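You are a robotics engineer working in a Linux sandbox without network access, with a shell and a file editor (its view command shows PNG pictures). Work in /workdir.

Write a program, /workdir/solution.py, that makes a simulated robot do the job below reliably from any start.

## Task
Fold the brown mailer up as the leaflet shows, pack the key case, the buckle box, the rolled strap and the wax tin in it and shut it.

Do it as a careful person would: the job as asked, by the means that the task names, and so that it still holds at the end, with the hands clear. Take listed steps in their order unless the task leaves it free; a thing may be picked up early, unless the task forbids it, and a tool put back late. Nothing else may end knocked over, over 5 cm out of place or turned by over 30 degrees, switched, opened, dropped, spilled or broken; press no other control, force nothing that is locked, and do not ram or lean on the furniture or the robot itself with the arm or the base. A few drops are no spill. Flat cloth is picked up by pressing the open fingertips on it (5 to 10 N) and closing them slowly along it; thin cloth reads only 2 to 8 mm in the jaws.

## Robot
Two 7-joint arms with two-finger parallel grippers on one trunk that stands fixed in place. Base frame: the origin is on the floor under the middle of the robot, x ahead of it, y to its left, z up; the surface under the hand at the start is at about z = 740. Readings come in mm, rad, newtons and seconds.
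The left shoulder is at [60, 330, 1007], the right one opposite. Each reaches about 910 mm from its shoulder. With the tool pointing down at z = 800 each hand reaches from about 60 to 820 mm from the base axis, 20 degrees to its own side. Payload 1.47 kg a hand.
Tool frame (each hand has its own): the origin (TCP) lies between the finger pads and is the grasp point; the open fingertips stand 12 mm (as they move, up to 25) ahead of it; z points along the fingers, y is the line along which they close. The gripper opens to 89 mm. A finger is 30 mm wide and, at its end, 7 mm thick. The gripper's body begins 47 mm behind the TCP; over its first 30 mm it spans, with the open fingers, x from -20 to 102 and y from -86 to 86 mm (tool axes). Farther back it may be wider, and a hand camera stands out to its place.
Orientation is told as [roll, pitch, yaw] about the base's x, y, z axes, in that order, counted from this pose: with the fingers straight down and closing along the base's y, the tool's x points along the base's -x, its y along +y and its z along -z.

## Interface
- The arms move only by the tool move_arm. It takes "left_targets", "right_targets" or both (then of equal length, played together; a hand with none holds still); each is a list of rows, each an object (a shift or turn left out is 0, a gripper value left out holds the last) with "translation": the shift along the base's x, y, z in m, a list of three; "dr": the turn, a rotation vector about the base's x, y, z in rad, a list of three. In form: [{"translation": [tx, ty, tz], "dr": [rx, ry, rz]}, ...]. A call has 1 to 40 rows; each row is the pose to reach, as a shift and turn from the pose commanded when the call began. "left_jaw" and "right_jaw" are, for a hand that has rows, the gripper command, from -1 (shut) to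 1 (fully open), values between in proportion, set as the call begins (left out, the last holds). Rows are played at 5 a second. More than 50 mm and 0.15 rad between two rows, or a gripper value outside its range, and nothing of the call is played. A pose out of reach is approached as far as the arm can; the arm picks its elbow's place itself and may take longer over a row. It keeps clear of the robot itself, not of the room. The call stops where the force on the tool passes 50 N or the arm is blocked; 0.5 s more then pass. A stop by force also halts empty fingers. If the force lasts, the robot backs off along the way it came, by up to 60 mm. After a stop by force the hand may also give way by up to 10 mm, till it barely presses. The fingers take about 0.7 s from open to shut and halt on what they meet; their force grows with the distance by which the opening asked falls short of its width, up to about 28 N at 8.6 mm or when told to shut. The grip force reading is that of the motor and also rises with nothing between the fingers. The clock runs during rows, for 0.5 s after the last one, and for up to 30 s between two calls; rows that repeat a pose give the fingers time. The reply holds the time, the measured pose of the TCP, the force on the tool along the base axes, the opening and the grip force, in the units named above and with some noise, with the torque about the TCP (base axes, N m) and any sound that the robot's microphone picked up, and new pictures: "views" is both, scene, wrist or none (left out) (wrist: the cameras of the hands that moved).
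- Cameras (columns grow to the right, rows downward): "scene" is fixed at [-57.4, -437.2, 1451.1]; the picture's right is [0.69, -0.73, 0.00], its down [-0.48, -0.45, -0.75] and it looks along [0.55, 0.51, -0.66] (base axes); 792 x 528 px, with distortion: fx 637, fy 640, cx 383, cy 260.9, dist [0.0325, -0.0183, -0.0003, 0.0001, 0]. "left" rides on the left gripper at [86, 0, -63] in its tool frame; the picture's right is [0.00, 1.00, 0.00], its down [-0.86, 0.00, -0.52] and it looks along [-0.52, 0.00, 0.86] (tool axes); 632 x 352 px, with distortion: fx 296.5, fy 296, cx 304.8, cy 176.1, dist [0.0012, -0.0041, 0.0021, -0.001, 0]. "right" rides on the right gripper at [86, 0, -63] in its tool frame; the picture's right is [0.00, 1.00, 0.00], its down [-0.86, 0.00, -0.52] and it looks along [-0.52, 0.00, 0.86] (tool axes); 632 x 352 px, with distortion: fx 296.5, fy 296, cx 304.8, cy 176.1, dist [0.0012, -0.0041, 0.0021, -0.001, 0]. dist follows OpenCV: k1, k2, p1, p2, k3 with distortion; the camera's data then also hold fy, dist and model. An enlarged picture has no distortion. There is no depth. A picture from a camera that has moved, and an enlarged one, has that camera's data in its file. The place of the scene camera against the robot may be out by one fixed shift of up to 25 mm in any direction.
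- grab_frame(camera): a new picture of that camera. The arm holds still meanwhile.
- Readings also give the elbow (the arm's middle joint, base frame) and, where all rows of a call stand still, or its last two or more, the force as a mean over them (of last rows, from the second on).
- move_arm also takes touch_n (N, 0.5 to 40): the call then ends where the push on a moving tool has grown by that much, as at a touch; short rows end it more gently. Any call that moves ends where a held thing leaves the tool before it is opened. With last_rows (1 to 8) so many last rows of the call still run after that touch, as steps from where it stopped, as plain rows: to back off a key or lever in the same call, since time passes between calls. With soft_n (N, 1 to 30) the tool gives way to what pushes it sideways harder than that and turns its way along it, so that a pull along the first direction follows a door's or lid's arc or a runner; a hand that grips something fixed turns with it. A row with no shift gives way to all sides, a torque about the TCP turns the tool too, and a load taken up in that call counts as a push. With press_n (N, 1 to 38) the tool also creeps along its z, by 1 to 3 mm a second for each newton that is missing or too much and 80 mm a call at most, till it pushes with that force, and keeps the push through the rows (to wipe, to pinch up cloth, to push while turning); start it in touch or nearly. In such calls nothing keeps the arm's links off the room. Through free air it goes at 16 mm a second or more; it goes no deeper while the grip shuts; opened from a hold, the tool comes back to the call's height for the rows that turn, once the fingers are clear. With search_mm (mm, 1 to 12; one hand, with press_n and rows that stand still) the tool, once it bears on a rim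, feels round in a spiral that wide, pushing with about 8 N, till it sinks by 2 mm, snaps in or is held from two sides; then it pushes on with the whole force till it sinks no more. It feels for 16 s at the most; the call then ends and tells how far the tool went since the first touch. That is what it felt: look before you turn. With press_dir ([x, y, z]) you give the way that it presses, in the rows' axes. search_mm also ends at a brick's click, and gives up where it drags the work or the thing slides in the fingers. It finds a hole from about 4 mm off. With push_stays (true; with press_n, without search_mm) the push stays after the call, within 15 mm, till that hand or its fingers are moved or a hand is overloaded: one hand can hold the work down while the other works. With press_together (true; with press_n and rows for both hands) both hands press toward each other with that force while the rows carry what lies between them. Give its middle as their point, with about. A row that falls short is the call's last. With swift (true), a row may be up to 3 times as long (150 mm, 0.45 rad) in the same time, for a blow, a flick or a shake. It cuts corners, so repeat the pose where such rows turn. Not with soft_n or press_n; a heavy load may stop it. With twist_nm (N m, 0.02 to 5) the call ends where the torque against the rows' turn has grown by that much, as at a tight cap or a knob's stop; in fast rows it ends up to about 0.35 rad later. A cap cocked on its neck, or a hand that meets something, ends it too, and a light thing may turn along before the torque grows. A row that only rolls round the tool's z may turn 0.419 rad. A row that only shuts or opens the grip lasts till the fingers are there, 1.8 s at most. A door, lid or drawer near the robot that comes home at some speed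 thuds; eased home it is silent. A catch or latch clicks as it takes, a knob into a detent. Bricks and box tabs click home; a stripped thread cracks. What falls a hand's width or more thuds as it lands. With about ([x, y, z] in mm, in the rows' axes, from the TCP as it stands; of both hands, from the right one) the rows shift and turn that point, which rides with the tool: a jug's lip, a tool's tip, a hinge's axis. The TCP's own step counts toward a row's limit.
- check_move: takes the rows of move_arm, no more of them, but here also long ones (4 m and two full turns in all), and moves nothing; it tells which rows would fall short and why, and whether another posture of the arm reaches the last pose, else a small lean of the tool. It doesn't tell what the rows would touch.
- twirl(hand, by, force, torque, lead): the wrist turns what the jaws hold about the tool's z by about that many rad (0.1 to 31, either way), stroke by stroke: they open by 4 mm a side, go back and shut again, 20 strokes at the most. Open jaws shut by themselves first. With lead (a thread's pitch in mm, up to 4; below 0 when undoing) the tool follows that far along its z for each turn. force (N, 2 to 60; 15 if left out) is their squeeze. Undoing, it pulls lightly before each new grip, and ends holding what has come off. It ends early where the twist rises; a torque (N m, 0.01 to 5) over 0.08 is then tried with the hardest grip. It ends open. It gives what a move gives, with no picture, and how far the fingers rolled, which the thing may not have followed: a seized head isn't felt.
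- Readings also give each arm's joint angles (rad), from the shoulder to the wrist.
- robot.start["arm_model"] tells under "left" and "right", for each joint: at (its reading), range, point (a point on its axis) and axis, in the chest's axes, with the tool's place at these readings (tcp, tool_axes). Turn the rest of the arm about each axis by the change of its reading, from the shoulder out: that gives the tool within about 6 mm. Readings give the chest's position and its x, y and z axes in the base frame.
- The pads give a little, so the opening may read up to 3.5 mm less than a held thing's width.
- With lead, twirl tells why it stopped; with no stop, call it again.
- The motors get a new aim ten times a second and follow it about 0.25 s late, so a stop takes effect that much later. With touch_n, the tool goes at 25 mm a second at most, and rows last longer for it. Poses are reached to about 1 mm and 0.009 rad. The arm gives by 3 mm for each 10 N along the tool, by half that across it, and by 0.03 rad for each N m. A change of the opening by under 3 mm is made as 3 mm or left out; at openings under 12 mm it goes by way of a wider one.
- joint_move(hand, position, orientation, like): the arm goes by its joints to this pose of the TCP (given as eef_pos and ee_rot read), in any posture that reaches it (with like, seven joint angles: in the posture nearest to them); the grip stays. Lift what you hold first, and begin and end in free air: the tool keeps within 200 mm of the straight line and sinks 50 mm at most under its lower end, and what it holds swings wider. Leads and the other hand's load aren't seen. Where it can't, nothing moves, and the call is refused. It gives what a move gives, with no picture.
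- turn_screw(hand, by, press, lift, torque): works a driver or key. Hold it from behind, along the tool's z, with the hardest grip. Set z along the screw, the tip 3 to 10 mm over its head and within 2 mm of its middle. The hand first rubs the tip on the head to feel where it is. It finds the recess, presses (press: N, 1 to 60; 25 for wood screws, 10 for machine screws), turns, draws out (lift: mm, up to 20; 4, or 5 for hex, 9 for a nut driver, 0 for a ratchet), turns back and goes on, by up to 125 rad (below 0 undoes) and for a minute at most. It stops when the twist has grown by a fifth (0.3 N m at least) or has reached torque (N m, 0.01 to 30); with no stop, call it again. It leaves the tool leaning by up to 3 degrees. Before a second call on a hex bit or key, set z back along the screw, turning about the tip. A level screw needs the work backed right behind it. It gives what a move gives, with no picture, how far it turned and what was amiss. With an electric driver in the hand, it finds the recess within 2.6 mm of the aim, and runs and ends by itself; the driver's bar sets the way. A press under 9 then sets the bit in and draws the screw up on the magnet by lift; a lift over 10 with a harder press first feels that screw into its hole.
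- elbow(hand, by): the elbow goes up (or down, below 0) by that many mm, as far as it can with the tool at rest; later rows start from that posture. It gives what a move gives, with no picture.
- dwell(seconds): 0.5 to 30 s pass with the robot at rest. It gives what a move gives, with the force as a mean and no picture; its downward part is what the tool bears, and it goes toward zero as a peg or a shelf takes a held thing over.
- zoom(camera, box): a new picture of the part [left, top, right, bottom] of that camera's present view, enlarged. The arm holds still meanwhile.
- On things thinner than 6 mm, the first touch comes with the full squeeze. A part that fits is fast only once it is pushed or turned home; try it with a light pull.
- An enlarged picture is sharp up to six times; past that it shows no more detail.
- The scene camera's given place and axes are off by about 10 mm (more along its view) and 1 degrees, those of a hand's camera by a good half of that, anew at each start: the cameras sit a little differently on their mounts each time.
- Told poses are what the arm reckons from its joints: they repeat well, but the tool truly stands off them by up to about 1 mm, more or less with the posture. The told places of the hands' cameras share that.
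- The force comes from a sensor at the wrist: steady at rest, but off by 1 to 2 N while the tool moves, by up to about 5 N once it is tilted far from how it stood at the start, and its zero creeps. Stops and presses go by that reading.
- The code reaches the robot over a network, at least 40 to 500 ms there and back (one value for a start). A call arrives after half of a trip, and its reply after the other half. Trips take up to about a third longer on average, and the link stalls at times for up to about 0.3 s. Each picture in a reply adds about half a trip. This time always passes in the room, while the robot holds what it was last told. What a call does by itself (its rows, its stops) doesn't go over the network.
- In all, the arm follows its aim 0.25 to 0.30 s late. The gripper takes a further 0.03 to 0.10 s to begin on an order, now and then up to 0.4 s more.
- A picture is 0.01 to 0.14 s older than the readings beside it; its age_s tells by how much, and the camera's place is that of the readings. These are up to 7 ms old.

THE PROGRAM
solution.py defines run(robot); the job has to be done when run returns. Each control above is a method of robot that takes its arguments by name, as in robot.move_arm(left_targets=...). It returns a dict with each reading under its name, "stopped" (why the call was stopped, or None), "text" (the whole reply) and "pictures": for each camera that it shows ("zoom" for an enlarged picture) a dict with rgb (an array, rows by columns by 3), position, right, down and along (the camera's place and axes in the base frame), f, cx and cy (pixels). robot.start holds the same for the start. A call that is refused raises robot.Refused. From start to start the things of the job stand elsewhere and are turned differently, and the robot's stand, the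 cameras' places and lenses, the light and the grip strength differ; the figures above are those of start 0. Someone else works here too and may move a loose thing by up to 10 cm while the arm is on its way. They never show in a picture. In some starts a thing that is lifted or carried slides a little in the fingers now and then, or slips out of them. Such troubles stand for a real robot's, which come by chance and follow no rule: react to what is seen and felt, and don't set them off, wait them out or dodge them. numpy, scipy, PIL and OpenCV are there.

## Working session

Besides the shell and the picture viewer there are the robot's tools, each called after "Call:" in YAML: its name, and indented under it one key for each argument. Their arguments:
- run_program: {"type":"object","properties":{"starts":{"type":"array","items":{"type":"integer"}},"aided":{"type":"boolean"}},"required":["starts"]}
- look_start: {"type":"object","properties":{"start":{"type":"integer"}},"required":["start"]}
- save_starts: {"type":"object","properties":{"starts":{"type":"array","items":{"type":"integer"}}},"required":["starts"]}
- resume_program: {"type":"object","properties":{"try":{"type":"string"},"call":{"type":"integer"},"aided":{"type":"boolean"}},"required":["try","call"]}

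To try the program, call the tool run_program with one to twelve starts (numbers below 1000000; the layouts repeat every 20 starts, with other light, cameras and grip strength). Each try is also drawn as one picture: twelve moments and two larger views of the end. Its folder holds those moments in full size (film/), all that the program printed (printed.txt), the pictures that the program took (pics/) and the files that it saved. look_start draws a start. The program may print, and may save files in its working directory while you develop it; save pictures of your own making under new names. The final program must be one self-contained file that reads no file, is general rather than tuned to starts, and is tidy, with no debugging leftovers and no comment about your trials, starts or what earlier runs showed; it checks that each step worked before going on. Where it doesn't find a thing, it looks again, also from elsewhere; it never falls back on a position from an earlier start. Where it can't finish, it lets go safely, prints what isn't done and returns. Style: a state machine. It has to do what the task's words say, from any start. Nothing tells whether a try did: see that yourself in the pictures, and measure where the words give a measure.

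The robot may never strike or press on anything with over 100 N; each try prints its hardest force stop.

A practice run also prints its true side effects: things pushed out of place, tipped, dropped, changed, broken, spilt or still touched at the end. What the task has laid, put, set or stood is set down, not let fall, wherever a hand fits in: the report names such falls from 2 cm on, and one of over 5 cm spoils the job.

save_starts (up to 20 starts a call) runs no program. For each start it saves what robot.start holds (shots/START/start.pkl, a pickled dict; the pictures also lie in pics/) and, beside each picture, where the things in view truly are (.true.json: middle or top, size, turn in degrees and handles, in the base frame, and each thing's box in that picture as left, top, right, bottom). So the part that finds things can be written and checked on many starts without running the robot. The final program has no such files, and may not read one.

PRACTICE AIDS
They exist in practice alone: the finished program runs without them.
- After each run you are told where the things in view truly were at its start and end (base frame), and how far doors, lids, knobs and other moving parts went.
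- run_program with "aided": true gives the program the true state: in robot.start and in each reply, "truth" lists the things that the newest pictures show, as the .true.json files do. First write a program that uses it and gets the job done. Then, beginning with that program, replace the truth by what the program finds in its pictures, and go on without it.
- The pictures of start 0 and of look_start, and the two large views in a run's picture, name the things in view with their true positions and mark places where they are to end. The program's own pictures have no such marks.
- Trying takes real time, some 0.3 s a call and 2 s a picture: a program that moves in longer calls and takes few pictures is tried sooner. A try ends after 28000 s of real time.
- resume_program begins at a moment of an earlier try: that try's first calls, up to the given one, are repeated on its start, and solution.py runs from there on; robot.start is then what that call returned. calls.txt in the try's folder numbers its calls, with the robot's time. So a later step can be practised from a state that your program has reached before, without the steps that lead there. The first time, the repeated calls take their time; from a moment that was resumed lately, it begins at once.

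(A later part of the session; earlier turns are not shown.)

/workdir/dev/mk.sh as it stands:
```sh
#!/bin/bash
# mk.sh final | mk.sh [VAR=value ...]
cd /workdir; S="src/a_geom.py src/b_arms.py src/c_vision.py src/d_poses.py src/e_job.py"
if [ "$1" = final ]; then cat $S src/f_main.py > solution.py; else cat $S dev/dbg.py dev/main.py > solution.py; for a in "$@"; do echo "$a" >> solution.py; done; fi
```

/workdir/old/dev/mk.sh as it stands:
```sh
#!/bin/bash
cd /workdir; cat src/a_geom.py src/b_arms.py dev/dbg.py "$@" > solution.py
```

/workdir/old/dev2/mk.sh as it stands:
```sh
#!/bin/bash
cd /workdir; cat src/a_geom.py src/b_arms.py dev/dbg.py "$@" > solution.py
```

```bash
cd /workdir; cut -c1-150 runs/056_start31/trace.txt
```

```text
0 t0 L[0 0 0]w89 R[0 0 0]w89 (425,232,-0) -17/0 
== survey the table at call 0 t0
   survey [424.4 232.4 -17.5] misfit 0.001 7.1s err [-0.6  0.4 -0.5] 
== place the blank at call 23 t42
24 t48 L[-0 0 -0]w0 R[0 0 -0]w0 (425,232,-0) -17/0 
   look [423.9 232.2 -17.5] misfit 0.003 0.3s err [-1.1  0.2 -0.5] 
   goal [471.9 204.2  18. ]
31 t58 L[0 0 0]w0 R[0 0 -0]w0 (424,232,-0) -17/0 
32 t63 L[1 0 -0]w0 R[0 0 0]w0 (472,205,0) 18/0 
== raise the back wall at call 33 t64
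34 t66 L[0 -0 0]w60 R[0 0 -0]w0 (472,205,0) 18/0 
   look [471.4 205.4  17.8] misfit 0.004 0.3s err [-0.6  0.4 -0.2] 
42 t79 L[1 -0 0]w60 R[-2 -1 18]w0 (472,205,-0) 18/0 
43 t81 L[1 -0 0]w60 R[-2 -0 26]w0 (472,205,-0) 18/0 
45 t85 L[10 2 1]w62 R[-3 -1 27]w0 (471,205,-0) 18/0 
46 t86 L[8 2 1]w62 R[-3 -1 27]w0 (471,205,-0) 18/0 
47 t88 L[9 2 0]w62 R[-3 -1 27]w0 (471,205,-0) 18/0 back=2 lid=2
48 t90 L[7 1 1]w62 R[-3 -1 27]w0 (471,205,-0) 18/0 back=4 lid=4
49 t92 L[8 2 1]w62 R[-3 -1 27]w0 (471,205,-0) 18/0 back=7 lid=7
50 t94 L[8 2 1]w62 R[-3 -1 27]w0 (471,205,-0) 18/0 back=12 lid=13
51 t96 L[6 2 2]w62 R[-3 -1 27]w0 (471,205,-0) 18/0 back=22 lid=16
52 t100 L[0 -1 0]w60 R[-3 -1 27]w0 (471,205,-0) 18/0 back=5 lid=6 LW=1
!!  Trouble('the finger slipped off the edge')
== recover at call 52 t100
53 t101 L[1 -1 -0]w60 R[0 0 -0]w0 (465,197,0) 18/0 
   measure [463.8 197.8  18.3] misfit 0.001 3.7s err [-1.2  0.8  0.3] 
== raise the back wall at call 60 t112
   look [464.5 198.1  18.3] misfit 0.003 0.3s err [-0.5  1.1  0.3] 
67 t127 L[1 -0 0]w60 R[0 0 -0]w0 (465,197,2) 18/2 
69 t130 L[1 -1 0]w60 R[-2 0 19]w0 (465,197,-0) 18/0 back=4
70 t131 L[1 -1 0]w60 R[-2 1 26]w0 (465,197,-0) 18/0 
71 t133 L[1 -1 1]w60 R[-2 1 26]w0 (465,197,-0) 18/0 back=1
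72 t135 L[10 2 1]w60 R[-2 0 26]w0 (465,197,-0) 18/0 
73 t137 L[8 2 1]w60 R[-2 0 26]w0 (464,197,-0) 18/0 
74 t139 L[8 2 1]w60 R[-2 0 26]w0 (464,197,-0) 19/0 back=2 lid=6
75 t140 L[8 2 1]w60 R[-2 0 26]w0 (464,197,-0) 19/0 back=4 lid=8 LW=4
76 t142 L[7 3 1]w60 R[-2 0 26]w0 (464,197,-0) 19/0 back=7 lid=12
77 t144 L[6 3 2]w60 R[-2 0 26]w0 (464,197,-0) 19/0 back=12 lid=17
78 t147 L[5 2 2]w59 R[-2 0 26]w0 (464,197,-0) 19/0 back=19 lid=23
79 t150 L[4 -0 1]w59 R[-2 0 26]w0 (464,197,-0) 19/0 back=35 lid=28
81 t157 L[1 -0 0]w61 R[-2 0 26]w0 (464,197,-0) 19/0 back=14 lid=12 LW=1
82 t158 L[1 -0 0]w61 R[-2 0 26]w0 (464,197,-0) 19/0 back=7 lid=9
83 t167 L[1 -1 1]w61 R[-2 0 26]w0 (464,197,-0) 19/0 back=93 lid=23 LW=6
84 t168 L[1 -1 1]w61 R[-2 0 26]w0 (464,197,-0) 19/0 
85 t171 L[1 -0 1]w61 R[-2 -0 27]w0 (464,197,-0) 19/0 back=44 lid=12 LW=2
86 t176 L[1 -0 0]w61 R[0 0 -0]w0 (464,197,-0) 19/0 
88 t178 L[1 -0 0]w61 R[-1 -1 20]w0 (464,197,0) 19/0 
89 t180 L[1 -0 0]w61 R[-0 1 27]w0 (464,197,0) 19/0 
90 t187 L[2 -0 1]w61 R[-0 1 27]w0 (464,197,0) 19/0 lid=20 LW=4
91 t192 L[2 -0 1]w61 R[-0 1 27]w0 (464,197,0) 19/0 
92 t196 L[1 0 0]w61 R[-1 -1 29]w0 (464,197,0) 19/0 lid=13 LW=2
93 t198 L[1 -1 0]w61 R[0 -0 -0]w0 (464,197,0) 19/0 
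== raise the front wall at call 93 t198
94 t200 L[1 0 -0]w0 R[1 0 -0]w60 (464,197,0) 19/0 
97 t207 L[1 -0 0]w0 R[1 0 0]w60 (464,197,0) 19/0 back=70
   look [462.9 197.4  18.5] misfit 0.004 0.4s err [-1.1  0.4 -0.5] 
102 t212 L[2 1 23]w0 R[0 0 -0]w60 (464,197,-0) 19/0 
103 t213 L[6 2 32]w0 R[0 0 0]w60 (464,197,-0) 19/0 
105 t218 L[7 1 31]w0 R[-10 0 0]w62 (464,197,-0) 19/0 
106 t219 L[7 1 31]w0 R[-13 0 0]w63 (465,197,-0) 19/0 
107 t221 L[7 1 31]w0 R[-13 -1 -0]w63 (465,197,-0) 19/0 front=2
108 t223 L[7 1 31]w0 R[-12 0 -1]w62 (465,197,-0) 19/0 front=7
109 t225 L[7 1 31]w0 R[-13 -0 -1]w62 (465,197,-0) 19/0 front=12
110 t227 L[7 1 31]w0 R[-12 0 -0]w62 (466,197,-0) 19/0 front=20
111 t229 L[7 1 31]w0 R[-12 1 2]w62 (466,197,-0) 19/0 front=30
112 t232 L[7 1 31]w0 R[-11 -0 4]w62 (466,197,-0) 19/0 front=42
113 t236 L[7 1 31]w0 R[-11 -0 5]w62 (467,197,-0) 20/0 
114 t238 L[7 1 31]w0 R[0 0 0]w60 (466,197,-0) 20/0 front=20
115 t239 L[7 1 31]w0 R[1 -0 0]w60 (466,197,-0) 20/0 
116 t241 L[1 -0 0]w0 R[0 0 0]w60 (466,197,0) 20/0 
118 t244 L[1 -1 24]w0 R[0 0 0]w60 (466,197,0) 20/0 
119 t245 L[2 2 32]w0 R[0 0 0]w60 (466,197,0) 20/0 
120 t253 L[3 0 31]w0 R[-4 -0 -1]w61 (470,197,0) 21/0 front=107
121 t256 L[2 0 32]w0 R[0 -0 -0]w60 (470,197,0) 21/0 front=55
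122 t259 L[2 0 32]w0 R[1 0 -0]w0 (470,197,0) 21/0 
123 t267 L[3 0 31]w0 R[-13 -5 16]w0 (471,197,-0) 21/0 RFE=-16 front=145 LFE=-17
124 t276 L[3 0 31]w0 R[-8 -2 12]w0 (471,197,-0) 21/0 RFE=-35 front=150 LFE=-35
125 t280 L[2 1 31]w0 R[0 0 0]w0 (471,197,0) 21/0 RFE=-16 front=88 LFE=-16
126 t282 L[1 -0 0]w0 R[1 -0 -0]w0 (471,198,0) 21/0 
== place it for the sides at call 126 t282
127 t285 L[1 0 0]w0 R[1 0 -0]w34 (471,198,0) 21/0 
   look [469.2 199.   21.1] misfit 0.018 0.4s err [-1.8  1.   0.1] 
   goal [470. 210.  18.]
134 t294 L[0 -0 0]w0 R[1 0 0]w3 (470,197,0) 21/0 
135 t297 L[1 -0 0]w0 R[0 1 0]w3 (471,208,0) 18/0 back=67
136 t298 L[0 -0 0]w0 R[0 0 0]w24 (471,208,-0) 18/0 
== fold the left ears in at call 137 t299
138 t302 L[1 0 0]w0 R[0 0 -0]w0 (471,208,-0) 18/0 
   look [470.6 208.5  17.9] misfit 0.005 0.3s err [-0.4  0.5 -0.1] {'lid': (8, 12)}
146 t312 L[1 -0 0]w0 R[-3 -1 22]w0 (471,208,-0) 18/0 
147 t313 L[1 0 0]w0 R[1 0 24]w0 (471,208,-0) 18/0 
149 t323 L[1 1 0]w0 R[1 0 24]w0 (471,208,-0) 18/0 front=86 LFE=139
151 t331 L[0 0 0]w0 R[1 0 24]w0 (471,208,-0) 18/0 LFE=80
154 t341 L[0 1 0]w0 R[1 0 24]w0 (471,208,-0) 18/0 back=70 LBE=135
156 t350 L[1 0 1]w0 R[1 0 24]w0 (471,208,-0) 18/0 LBE=78
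157 t351 L[1 0 0]w0 R[1 0 0]w0 (471,208,-0) 18/0 
== fold the right ears in at call 157 t351
   look [470.8 207.1  17.8] misfit 0.004 0.4s err [-0.2 -0.9 -0.2] 
166 t363 L[-2 1 22]w0 R[0 0 0]w0 (471,208,-0) 18/0 
167 t364 L[-0 1 25]w0 R[0 0 0]w0 (471,208,-0) 18/0 
169 t375 L[1 -1 24]w0 R[1 -0 1]w0 (471,208,-0) 18/0 RFE=140
171 t382 L[1 -1 24]w0 R[0 0 0]w0 (471,208,-0) 18/0 RFE=81
174 t394 L[-0 0 25]w0 R[0 -1 1]w0 (471,208,-0) 18/0 RBE=135
176 t403 L[-0 0 24]w0 R[0 0 0]w0 (471,208,-0) 18/0 RBE=78
177 t404 L[1 0 1]w0 R[0 0 0]w0 (471,208,-0) 18/0 
== lift the left side at call 177 t404
   look [470.3 209.7  18. ] misfit 0.001 0.3s err [-0.7  1.7  0. ] 
186 t420 L[1 0 1]w0 R[1 -1 17]w0 (471,208,-0) 18/0 
187 t421 L[1 1 1]w0 R[2 1 23]w0 (471,208,-0) 18/0 
188 t423 L[1 0 1]w0 R[2 1 23]w0 (471,208,-0) 18/0 
189 t425 L[-1 2 0]w0 R[2 1 23]w0 (471,208,-0) 18/0 
190 t426 L[-5 0 0]w0 R[3 1 22]w0 (471,208,-0) 18/0 
191 t428 L[-4 0 0]w0 R[3 0 22]w0 (471,208,-0) 18/0 LO=4
192 t430 L[-4 1 -0]w0 R[3 0 22]w0 (471,208,-0) 17/0 LO=8
193 t432 L[-5 1 -1]w0 R[3 0 22]w0 (471,208,-0) 17/0 LO=13 LT=3
194 t434 L[-5 1 -1]w0 R[3 1 22]w0 (472,208,-0) 17/0 LO=21
195 t437 L[-4 2 -0]w0 R[3 0 22]w0 (472,208,-0) 17/0 LO=31
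196 t439 L[-4 2 0]w0 R[3 0 22]w0 (472,208,-0) 17/0 LO=40
197 t442 L[-4 2 0]w0 R[4 1 22]w0 (472,208,-0) 17/0 
198 t444 L[1 0 0]w0 R[3 0 22]w0 (472,208,-0) 17/0 LO=16 LT=0 LI=1
199 t448 L[0 1 0]w0 R[0 0 0]w0 (472,208,-0) 17/0 
== roll the left side in at call 199 t448
   look [470.2 210.4  17. ] misfit 0.003 0.4s err [-1.8  2.4  0. ] 
204 t453 L[0 1 1]w0 R[-1 -1 20]w0 (472,208,-0) 17/0 
205 t454 L[1 1 1]w0 R[-1 -0 25]w0 (472,208,-0) 17/0 
206 t459 L[1 1 0]w0 R[1 1 24]w0 (472,208,-0) 17/0 front=82 LFE=88 LO=80 LT=7 LI=6
207 t461 L[0 1 1]w60 R[0 1 24]w0 (472,208,-0) 17/0 LO=82 LT=5 LI=4
208 t465 L[2 2 4]w60 R[1 1 24]w0 (472,208,-0) 17/0 LFE=99 LO=91 LT=37 LI=42 LBE=98
209 t467 L[2 2 3]w60 R[0 0 0]w0 (471,208,0) 17/0 
210 t469 L[0 1 3]w60 R[0 0 0]w0 (472,207,-0) 17/0 LFE=95
211 t471 L[-0 2 3]w60 R[1 1 3]w0 (472,207,-0) 17/0 front=85
212 t472 L[0 1 3]w60 R[0 0 -0]w0 (472,207,-0) 17/0 LFE=92
213 t474 L[0 1 3]w60 R[0 0 -0]w0 (472,207,-0) 17/0 LFE=90
214 t478 L[0 1 2]w60 R[-1 -0 4]w0 (472,207,-0) 17/0 LBE=90
215 t480 L[1 -0 3]w54 R[-1 0 3]w0 (473,207,-0) 17/0 LT=52 LI=56
216 t481 L[1 0 3]w46 R[-1 0 3]w0 (473,207,-0) 17/0 LT=70 LI=58
217 t483 L[0 -1 2]w40 R[-0 0 3]w0 (473,208,-0) 17/0 LT=85
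218 t484 L[1 -1 2]w34 R[0 0 2]w0 (472,212,-0) 17/0 RBE=72 LT=91
219 t486 L[0 2 4]w25 R[1 0 1]w0 (473,211,-0) 17/0 LT=97 LI=63
220 t489 L[1 -0 6]w19 R[1 0 1]w0 (475,209,-0) 17/0 LT=81 LI=86
221 t492 L[0 0 0]w9 R[1 0 2]w0 (473,209,0) 17/0 LT=71 LI=109
222 t495 L[-3 1 14]w9 R[0 0 0]w0 (475,209,0) 17/0 LT=73 LI=108
223 t496 L[1 0 1]w30 R[0 0 0]w0 (474,210,-0) 17/0 LT=74 LI=105
224 t498 L[0 0 0]w30 R[0 0 0]w0 (475,210,-0) 17/0 
225 t498 L[1 0 1]w0 R[0 0 0]w0 (475,210,-0) 17/0 
227 t501 L[-1 0 16]w0 R[0 0 0]w0 (474,210,-0) 17/0 LT=82 LI=97 heard: click, click
228 t502 L[2 1 20]w0 R[0 0 0]w0 (474,210,0) 17/0 LT=85 LI=94
230 t507 L[1 1 1]w0 R[0 0 0]w0 (473,211,-0) 17/0 
231 t509 L[1 0 1]w0 R[0 0 0]w0 (475,211,-0) 18/0 
== lift the right side at call 231 t509
235 t521 L[1 0 0]w0 R[0 0 0]w0 (475,211,-0) 18/0 back=88 front=88
   look [475.  210.3  17.8] misfit 0.001 0.4s err [ 0.  -0.7 -0.2] {'RBE': (80, 70)}
238 t522 L[-1 1 5]w0 R[-0 0 0]w0 (488,216,8) 17/6 back=84 front=91 LI=95
239 t524 L[-1 0 5]w0 R[0 0 0]w0 (495,218,0) 17/1 lid=5
240 t526 L[-1 2 33]w0 R[0 0 0]w0 (496,218,-0) 17/0 
241 t526 L[0 1 38]w0 R[0 0 0]w0 (496,218,-0) 17/0 
245 t533 L[0 1 38]w0 R[0 0 0]w0 (496,218,-0) 17/0 
246 t535 L[1 1 38]w0 R[0 0 0]w0 (496,218,-0) 17/0 
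247 t536 L[1 0 38]w0 R[-0 0 0]w0 (496,218,-0) 17/0 
248 t538 L[1 0 37]w0 R[0 0 0]w0 (496,218,-0) 17/0 
!!  Trouble('the finger slipped off the edge')
== recover at call 248 t538
```

```bash
cd /workdir && wc -l src/* dev/*.py dev/mk.sh && cat src/a_geom.py src/b_arms.py
```

```text
   177 src/a_geom.py
   188 src/b_arms.py
   322 src/c_vision.py
   170 src/d_poses.py
   602 src/e_job.py
     4 src/f_main.py
     7 dev/aim.py
     5 dev/aimnow.py
   205 dev/c1.py
    98 dev/c2.py
    68 dev/c3.py
    68 dev/c3_ok.py
    26 dev/comp.py
    50 dev/dbg.py
    78 dev/fake.py
    18 dev/gv.py
     6 dev/jl.py
    17 dev/lay.py
   130 dev/lib0.py
    62 dev/main.py
    25 dev/ortho.py
    21 dev/over.py
     6 dev/res.py
    19 dev/search.py
    13 dev/search2.py
    18 dev/t1.py
     8 dev/t10.py
    12 dev/t11.py
     2 dev/t12.py
    16 dev/t2.py
    22 dev/t20.py
    27 dev/t3.py
    25 dev/t4.py
    37 dev/t5.py
    22 dev/t6.py
    26 dev/t7.py
     6 dev/t8.py
    14 dev/t9.py
     8 dev/tip.py
    12 dev/v1.py
    22 dev/v2.py
    32 dev/v3.py
    17 dev/v4.py
    15 dev/v5.py
     9 dev/v6.py
     8 dev/v7.py
    99 dev/view.py
    11 dev/vis.py
     4 dev/mk.sh
  2857 total
import re
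from collections import Counter, namedtuple
from functools import cached_property, lru_cache, partial

import cv2
import numpy as np
from scipy.spatial.transform import Rotation

# ---------------------------------------------------------------- geometry
# Lengths are in mm and angles in degrees unless a name says otherwise.

X, Y, Z = np.eye(3)
LEFT, RIGHT = 1, -1
HAND = {LEFT: "left", RIGHT: "right"}
TOOL_DOWN = np.diag([-1.0, 1.0, -1.0])
TABLE = 740.0


def vec(*values):
    return np.array(values, float)


def unit(v):
    return np.asarray(v, float) / np.linalg.norm(v)


def cos(degrees):
    return np.cos(np.radians(degrees))


def sin(degrees):
    return np.sin(np.radians(degrees))


def turn(axis, degrees):
    return cv2.Rodrigues(unit(axis) * np.radians(degrees))[0]


def lean(towards, degrees):
    """The vertical, leaned over towards a level direction."""
    return Z * cos(degrees) + unit(towards) * sin(degrees)


def sweep(first, last, step):
    """Evenly spaced values after `first`, up to and including `last`."""
    return np.linspace(first, last, max(1, int(np.ceil(abs(last - first) / step))) + 1)[1:]


class Pose:
    """A rigid transform."""

    def __init__(self, p=(0, 0, 0), R=np.eye(3)):
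        self.p, self.R = np.array(p, float), R

    def __matmul__(self, other):
        return Pose(self.p + self.R @ other.p, self.R @ other.R)

    def __call__(self, points):
        return np.asarray(points, float) @ self.R.T + self.p

    def __add__(self, shift):
        return Pose(self.p + shift, self.R)

    def __sub__(self, shift):
        return Pose(self.p - shift, self.R)

    def inverse(self):
        return Pose(-self.R.T @ self.p, self.R.T)

    def towards(self, other, part):
        R = Rotation.from_rotvec(part * Rotation.from_matrix(other.R @ self.R.T).as_rotvec()).as_matrix()
        return Pose(self.p + part * (other.p - self.p), R @ self.R)

    @property
    def yaw(self):
        return np.degrees(np.arctan2(self.R[1, 0], self.R[0, 0]))


def level_pose(x, y, z, yaw):
    return Pose((x, y, z), turn(Z, yaw))


def tip_reach(opening):
    """How far the fingertips stand ahead of the TCP."""
    return np.interp(opening, [0, 20, 30, 45, 60, 70, 80, 89], [24.6, 25.4, 25.1, 23.7, 21.2, 18.9, 15.8, 12.2])


def fingers(point, back, camera, opening=0, finger=None):
    """The tool pose with the fingertips at `point`, the wrist towards `back` and the camera towards `camera`.

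    `point` is midway between the tips or, where `finger` gives a direction, the inner edge of the tip on that side.
    """
    z = -unit(back)
    x = unit(camera - (camera @ z) * z)
    y = np.cross(z, x)
    across = 0 if finger is None else np.sign(finger @ y) * opening / 2
    return Pose(point - y * across - z * tip_reach(opening), np.column_stack([x, y, z]))


def viewing(target, back, camera, distance):
    """The tool pose whose camera looks at `target` from `distance` towards `back`, on the hand's side `camera`."""
    eye = fingers(target, back, camera).R
    R = eye @ turn(Y, 31.2)
    return Pose(target - eye[:, 2] * distance - R @ vec(86, 0, -63), R)


# ---------------------------------------------------------------- the mailer
# Its frame lies on the table under the middle of its floor, X towards the lid and Y to the left.

CARD = 3.0


def both_sides(half):
    return half + [(x, -y) for x, y in reversed(half)]


def blank_panels():
    """name: (parent, outward direction, distance of the crease from the middle, outline in the flat blank)"""
    panels = {
        "floor": (None, None, 0, both_sides([(-64, 103), (64, 103)])),
        "front": ("floor", -X, 64, both_sides([(-64, 99.7), (-126.3, 99.7), (-126.3, 11), (-119, 7.8), (-115.5, 1)])),
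        "back": ("floor", X, 64, both_sides([(64, 99.7), (127, 99.7)])),
        "lid": ("back", X, 127, both_sides([(127, 92), (252, 92)])),
        "tuck": ("lid", X, 252, both_sides([(252, 87), (286, 87), (294.5, 85.3), (301.5, 80.5), (306.3, 73.5),
                                            (308, 65)])),
    }
    ear = [(66.5, 100), (66.5, 156), (70, 159.5), (108.7, 159.4), (122.4, 134.2), (124.5, 100)]
    wing = [(128.5, 92), (131, 100), (135.3, 109.2), (142.6, 118.4), (152.7, 127.4), (165.6, 136.2), (182, 145.5),
            (225.4, 145.5), (244.5, 92)]
    inner = [(61, 173), (58, 233.5), (46, 233.5), (44.5, 236), (22.5, 236), (21, 233.5)]
    for side, name in HAND.items():
        def flap(parent, crease, outline, way=1):
            return parent, side * Y, crease, [(x * way, y * side) for x, y in outline]
        panels[name + " front ear"] = flap("front", 100, ear, -1)
        panels[name + " back ear"] = flap("back", 100, ear)
        panels[name + " wing"] = flap("lid", 92, wing)
        panels[name + " outer"] = flap("floor", 103, [(-65, 103), (-65, 166), (65, 166), (65, 103)])
        panels[name + " top"] = flap(name + " outer", 166, [(-61, 166), (-61, 173), (61, 173), (61, 166)])
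        panels[name + " inner"] = flap(name + " top", 173, inner + [(-x, y) for x, y in reversed(inner)])
    return panels


PANELS = blank_panels()


def folded(name, angles):
    """Where a panel's points go, from their place in the flat blank, with the creases at these angles."""
    parent, outward, crease, _ = PANELS[name]
    if parent is None:
        return Pose()
    R = turn(vec(outward[1], -outward[0], 0), angles.get(name, 0.0))
    pivot = outward * crease + Z * CARD / 2
    return folded(parent, angles) @ Pose(pivot - R @ pivot, R)


# ---------------------------------------------------------------- the goods
# coloured: the height from which a thing has its colour; spot: where it is set down in the box (x, y, yaw);
# pushed: the y to which it is then pushed, where the open hand would not fit; grip: the fingertips' height.

Good = namedtuple("Good", "length width height coloured spot pushed grip colour")
GOODS = {
    "key case": Good(75, 50, 19, 0, (15, -26, 0), -58, 4, lambda v: (v.red > 16) & (v.red < 34) & (v.yellow > 3)),
    "buckle box": Good(60, 40, 20, 0, (-19, 30, 0), 63, 4,
                       lambda v: (abs(v.red) < 3) & (abs(v.yellow - 1.5) < 4) & (v.light > 0.8)),
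    "rolled strap": Good(52, 52, 20, 0, (28, 14, -12), None, 4, lambda v: (v.red > 25) & (v.yellow < 2)),
    "wax tin": Good(44, 44, 18, 12, (-24, 5, 0), None, 8,
                    lambda v: (v.yellow > 2) & ((v.yellow - v.red > 23) & (v.red < -12) | (v.red * v.light < -16))),
}


def corners(good):
    """Points round the coloured part of a thing, in its own frame."""
    if good.length == good.width:
        ring = [(good.width / 2 * cos(a), good.width / 2 * sin(a)) for a in range(0, 360, 15)]
    else:
        ring = both_sides([(-good.length / 2, good.width / 2), (good.length / 2, good.width / 2)])
    return np.array([(x, y, z) for z in (good.coloured, good.height) for x, y in ring])

# ---------------------------------------------------------------- the arms


class Trouble(Exception):
    """A step did not work."""


def tool_pose(reply, side):
    R = Rotation.from_euler("xyz", reply[HAND[side] + "_ee_rot"]).as_matrix()
    return Pose(reply[HAND[side] + "_eef_pos"], R @ TOOL_DOWN)


class ArmModel:
    """One arm's kinematics, used to ask for a posture with the elbow upright."""

    def __init__(self, start, side):
        model = start["arm_model"][HAND[side]]
        chest = Pose(start["chest position"], np.array(start["chest axes"], float).T)
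        self.at, self.range = np.array(model["at"]), np.array(model["range"])
        self.points, self.axes = chest(model["point"]), np.array(model["axis"]) @ chest.R.T
        self.axes /= np.linalg.norm(self.axes, axis=1)[:, None]
        self.tool = chest @ Pose(model["tcp"], Rotation.from_matrix(np.array(model["tool_axes"]).T).as_matrix())

    def forward(self, joints):
        """The tool's pose and its Jacobian (lengths in units of 300 mm)."""
        moved, points, axes = Pose(), [], []
        turns = Rotation.from_rotvec(self.axes * (joints - self.at)[:, None]).as_matrix()
        for point, axis, R in zip(self.points, self.axes, turns):
            points.append(moved(point))
            axes.append(moved.R @ axis)
            moved = moved @ Pose(point - R @ point, R)
        tool = moved @ self.tool
        return tool, np.hstack([np.cross(axes, tool.p - np.array(points)) / 300, axes]).T

    @staticmethod
    def strain(joints):
        """How far each joint is from where it leaves the arm most freedom."""
        return joints * vec(0, 0, 0.7, 0, 0.3, 0, 0) + 2 * np.eye(7)[6] * (joints[6] - np.clip(joints[6], -2.2, 2.2))

    def solve(self, goal, joints, relax=0):
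        """The joints that reach `goal`, after `relax` steps of easing the posture, and by how much they miss it."""
        for count in range(relax + 8):
            tool, J = self.forward(joints)
            error = np.append((goal.p - tool.p) / 300, Rotation.from_matrix(goal.R @ tool.R.T).as_rotvec())
            inverse = J.T @ np.linalg.inv(J @ J.T + 1e-4 * np.eye(6))
            change = inverse @ error - (count < relax) * 0.6 * (np.eye(7) - inverse @ J) @ self.strain(joints)
            joints = np.clip(joints + change * min(1, 0.4 / (np.abs(change).max() + 1e-9)),
                             self.range[:, 0] + 0.05, self.range[:, 1] - 0.05)
        return joints, 300 * np.linalg.norm(error)

    def posture(self, pose, then):
        """Joints for `pose` from which a straight move to `then` ends in an easy posture."""
        found = [self.solve(then, vec(0.6, 0.1, 0, 1.6, 0, 1.3, roll), 50) for roll in (-2.5, 0, 2.5)]
        joints = min(found, key=lambda f: f[1] + np.abs(self.strain(f[0])).sum())[0]
        for part in sweep(0, 1, 0.125):
            joints = self.solve(then.towards(pose, part), joints)[0]
        return joints


class Arms:
    """Moves the hands. Poses and forces are told in `frame`, which follows the mailer."""

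    ROWS = 40
    MOST_LAG = 24  # an arm that yields much more than this counts as blocked
    JOINT_GIVE = vec(0.9, 0.85, 1.45, 1.3, 0.5, 1.5, 4) / 1000  # rad per N m

    def __init__(self, robot):
        self.robot = robot
        self.last = robot.start
        self.frame = Pose()
        self.aim = {side: self.pose(side) for side in HAND}
        self.model = {side: ArmModel(robot.start, side) for side in HAND}

    def reframe(self, frame):
        self.aim = {side: frame.inverse() @ self.frame @ pose for side, pose in self.aim.items()}
        self.frame = frame

    def read(self, side, name):
        return self.last[f"{HAND[side]}_{name}"]

    def pose(self, side):
        return self.frame.inverse() @ tool_pose(self.last, side)

    def force(self, side):
        return np.array(self.last.get(f"{HAND[side]}_mean force", self.read(side, "force"))) @ self.frame.R

    def opening(self, side):
        return self.read(side, "gripper_width")

    def settle(self, side):
        """Takes the measured pose for the commanded one; right where the hand bears no load."""
        self.aim[side] = self.pose(side)

    def bearing(self, side, pose, force):
        """The pose to command so that the yielding arm stands at `pose` with its fingertips exerting `force`."""
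        along = pose.R[:, 2]
        J = self.model[side].forward(np.array(self.read(side, "joint angles")))[1]
        J = np.vstack([0.3 * self.frame.R.T @ J[:3], self.frame.R.T @ J[3:]])
        give = J @ (self.JOINT_GIVE * (J.T @ np.append(force, np.cross(0.024 * along, force))))
        shift = 1000 * give[:3] + 0.14 * force + 0.16 * along * (along @ force)
        return Pose(pose.p + shift, Rotation.from_rotvec(give[3:]).as_matrix() @ pose.R)

    def press(self, side, pose, force):
        """Sets the fingertips down at `pose` from just above it and makes them exert `force`."""
        self.move({side: [pose + Z * 12, pose + Z * 3]}, hold=1)
        force = force * min(1, self.MOST_LAG / (np.linalg.norm(self.bearing(side, pose, force).p - pose.p) + 1e-9))
        free = self.force(side)
        self.move({side: self.bearing(side, pose, 0.8 * force)}, step=5, hold=1)
        self.move({side: self.bearing(side, self.aim[side], force + self.force(side) - free)}, step=5, hold=1)
        if (free - self.force(side)) @ force < 0.4 * force @ force:
            raise Trouble(f"the {HAND[side]} hand found nothing to press on")

    def grip(self, sides, thinnest, thickest):
        """Shuts the fingers and checks what is between them."""
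        self.move({side: self.aim[side] for side in sides}, dict.fromkeys(sides, 0), hold=3)
        for side in sides:
            if not thinnest < self.opening(side) < thickest:
                raise Trouble(f"the {HAND[side]} hand holds {self.opening(side):.1f} mm")

    def open(self, side, opening):
        self.move({side: self.aim[side]}, {side: opening}, hold=2)

    def dwell(self, seconds):
        self.last = self.robot.dwell(seconds=seconds)

    def swing_to(self, side, pose, then):
        """Goes to a pose in free air by the joints, in a posture fit for working at `then`."""
        pose, then = self.frame @ pose, self.frame @ then
        self.last = self.robot.joint_move(
            hand=HAND[side], position=pose.p.tolist(), like=self.model[side].posture(pose, then).tolist(),
            orientation=Rotation.from_matrix(pose.R @ TOOL_DOWN).as_euler("xyz").tolist())
        self.settle(side)

    def move(self, ways, jaws=None, step=40.0, hold=0, carrying=False, **options):
        """Plays `ways` (side: a pose, or a list of poses) with rows of at most `step` mm and `hold` rows at rest."""
        ways = {side: way if isinstance(way, list) else [way] for side, way in ways.items()}
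        rows = {side: [] for side in ways}
        at = {side: self.aim[side] for side in ways}
        legs = max(map(len, ways.values()))
        for leg in range(legs):
            goal = {side: way[min(leg, len(way) - 1)] for side, way in ways.items()}
            need = [max(np.linalg.norm(goal[side].p - at[side].p) / step,
                        Rotation.from_matrix(goal[side].R @ at[side].R.T).magnitude() / 0.14) for side in ways]
            count = max(1, int(np.ceil(max(need) - 1e-6)))
            pause = count > 1 and step > 20 and leg + 1 < legs  # lets the lagging arm reach a corner
            for side in ways:
                rows[side] += [at[side].towards(goal[side], (row + 1) / count) for row in range(count)]
                rows[side] += [goal[side]] * pause
            at = goal
        for side in ways:
            rows[side] += [at[side]] * hold
        first, count = 0, len(rows[side])
        while first < count:
            aims = dict(self.aim)
            self.play({side: way[first:first + self.ROWS] for side, way in rows.items()}, jaws or {}, options)
            stopped = self.last["stopped"]
            if stopped and "held thing left" in stopped and not carrying:
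                # Card that brushed both fingers was taken for a load: take up the rows and the pushes again.
                first += int(re.search(r"row (\d+)", stopped).group(1)) - 1
                for side in HAND:
                    way = rows.get(side, [aims[side]] * count)
                    rows[side] = [self.aim[side].towards(way[first], part / 4) for part in (1, 2, 3)] + way[first:]
                first, count = 0, len(rows[side])
            elif stopped:
                break
            else:
                first += self.ROWS

    def play(self, rows, jaws, options):
        call = dict(options)
        for side, way in rows.items():
            start = self.aim[side]
            call[HAND[side] + "_targets"] = [
                {"translation": (self.frame.R @ (pose.p - start.p) / 1000).tolist(),
                 "dr": (self.frame.R @ Rotation.from_matrix(pose.R @ start.R.T).as_rotvec()).tolist()} for pose in way]
            if side in jaws:
                call[HAND[side] + "_jaw"] = float(np.clip(jaws[side] / 44.5 - 1, -1, 1))
        self.last = self.robot.move_arm(**call)
        for side, way in rows.items():
            self.aim[side] = way[-1]
            short = f"{HAND[side]} hand out of reach" in self.last["text"]
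            if short and np.linalg.norm(self.pose(side).p - way[-1].p) > 2:
                self.settle(side)
        if self.last["stopped"]:
            for side in HAND:
                self.settle(side)
```

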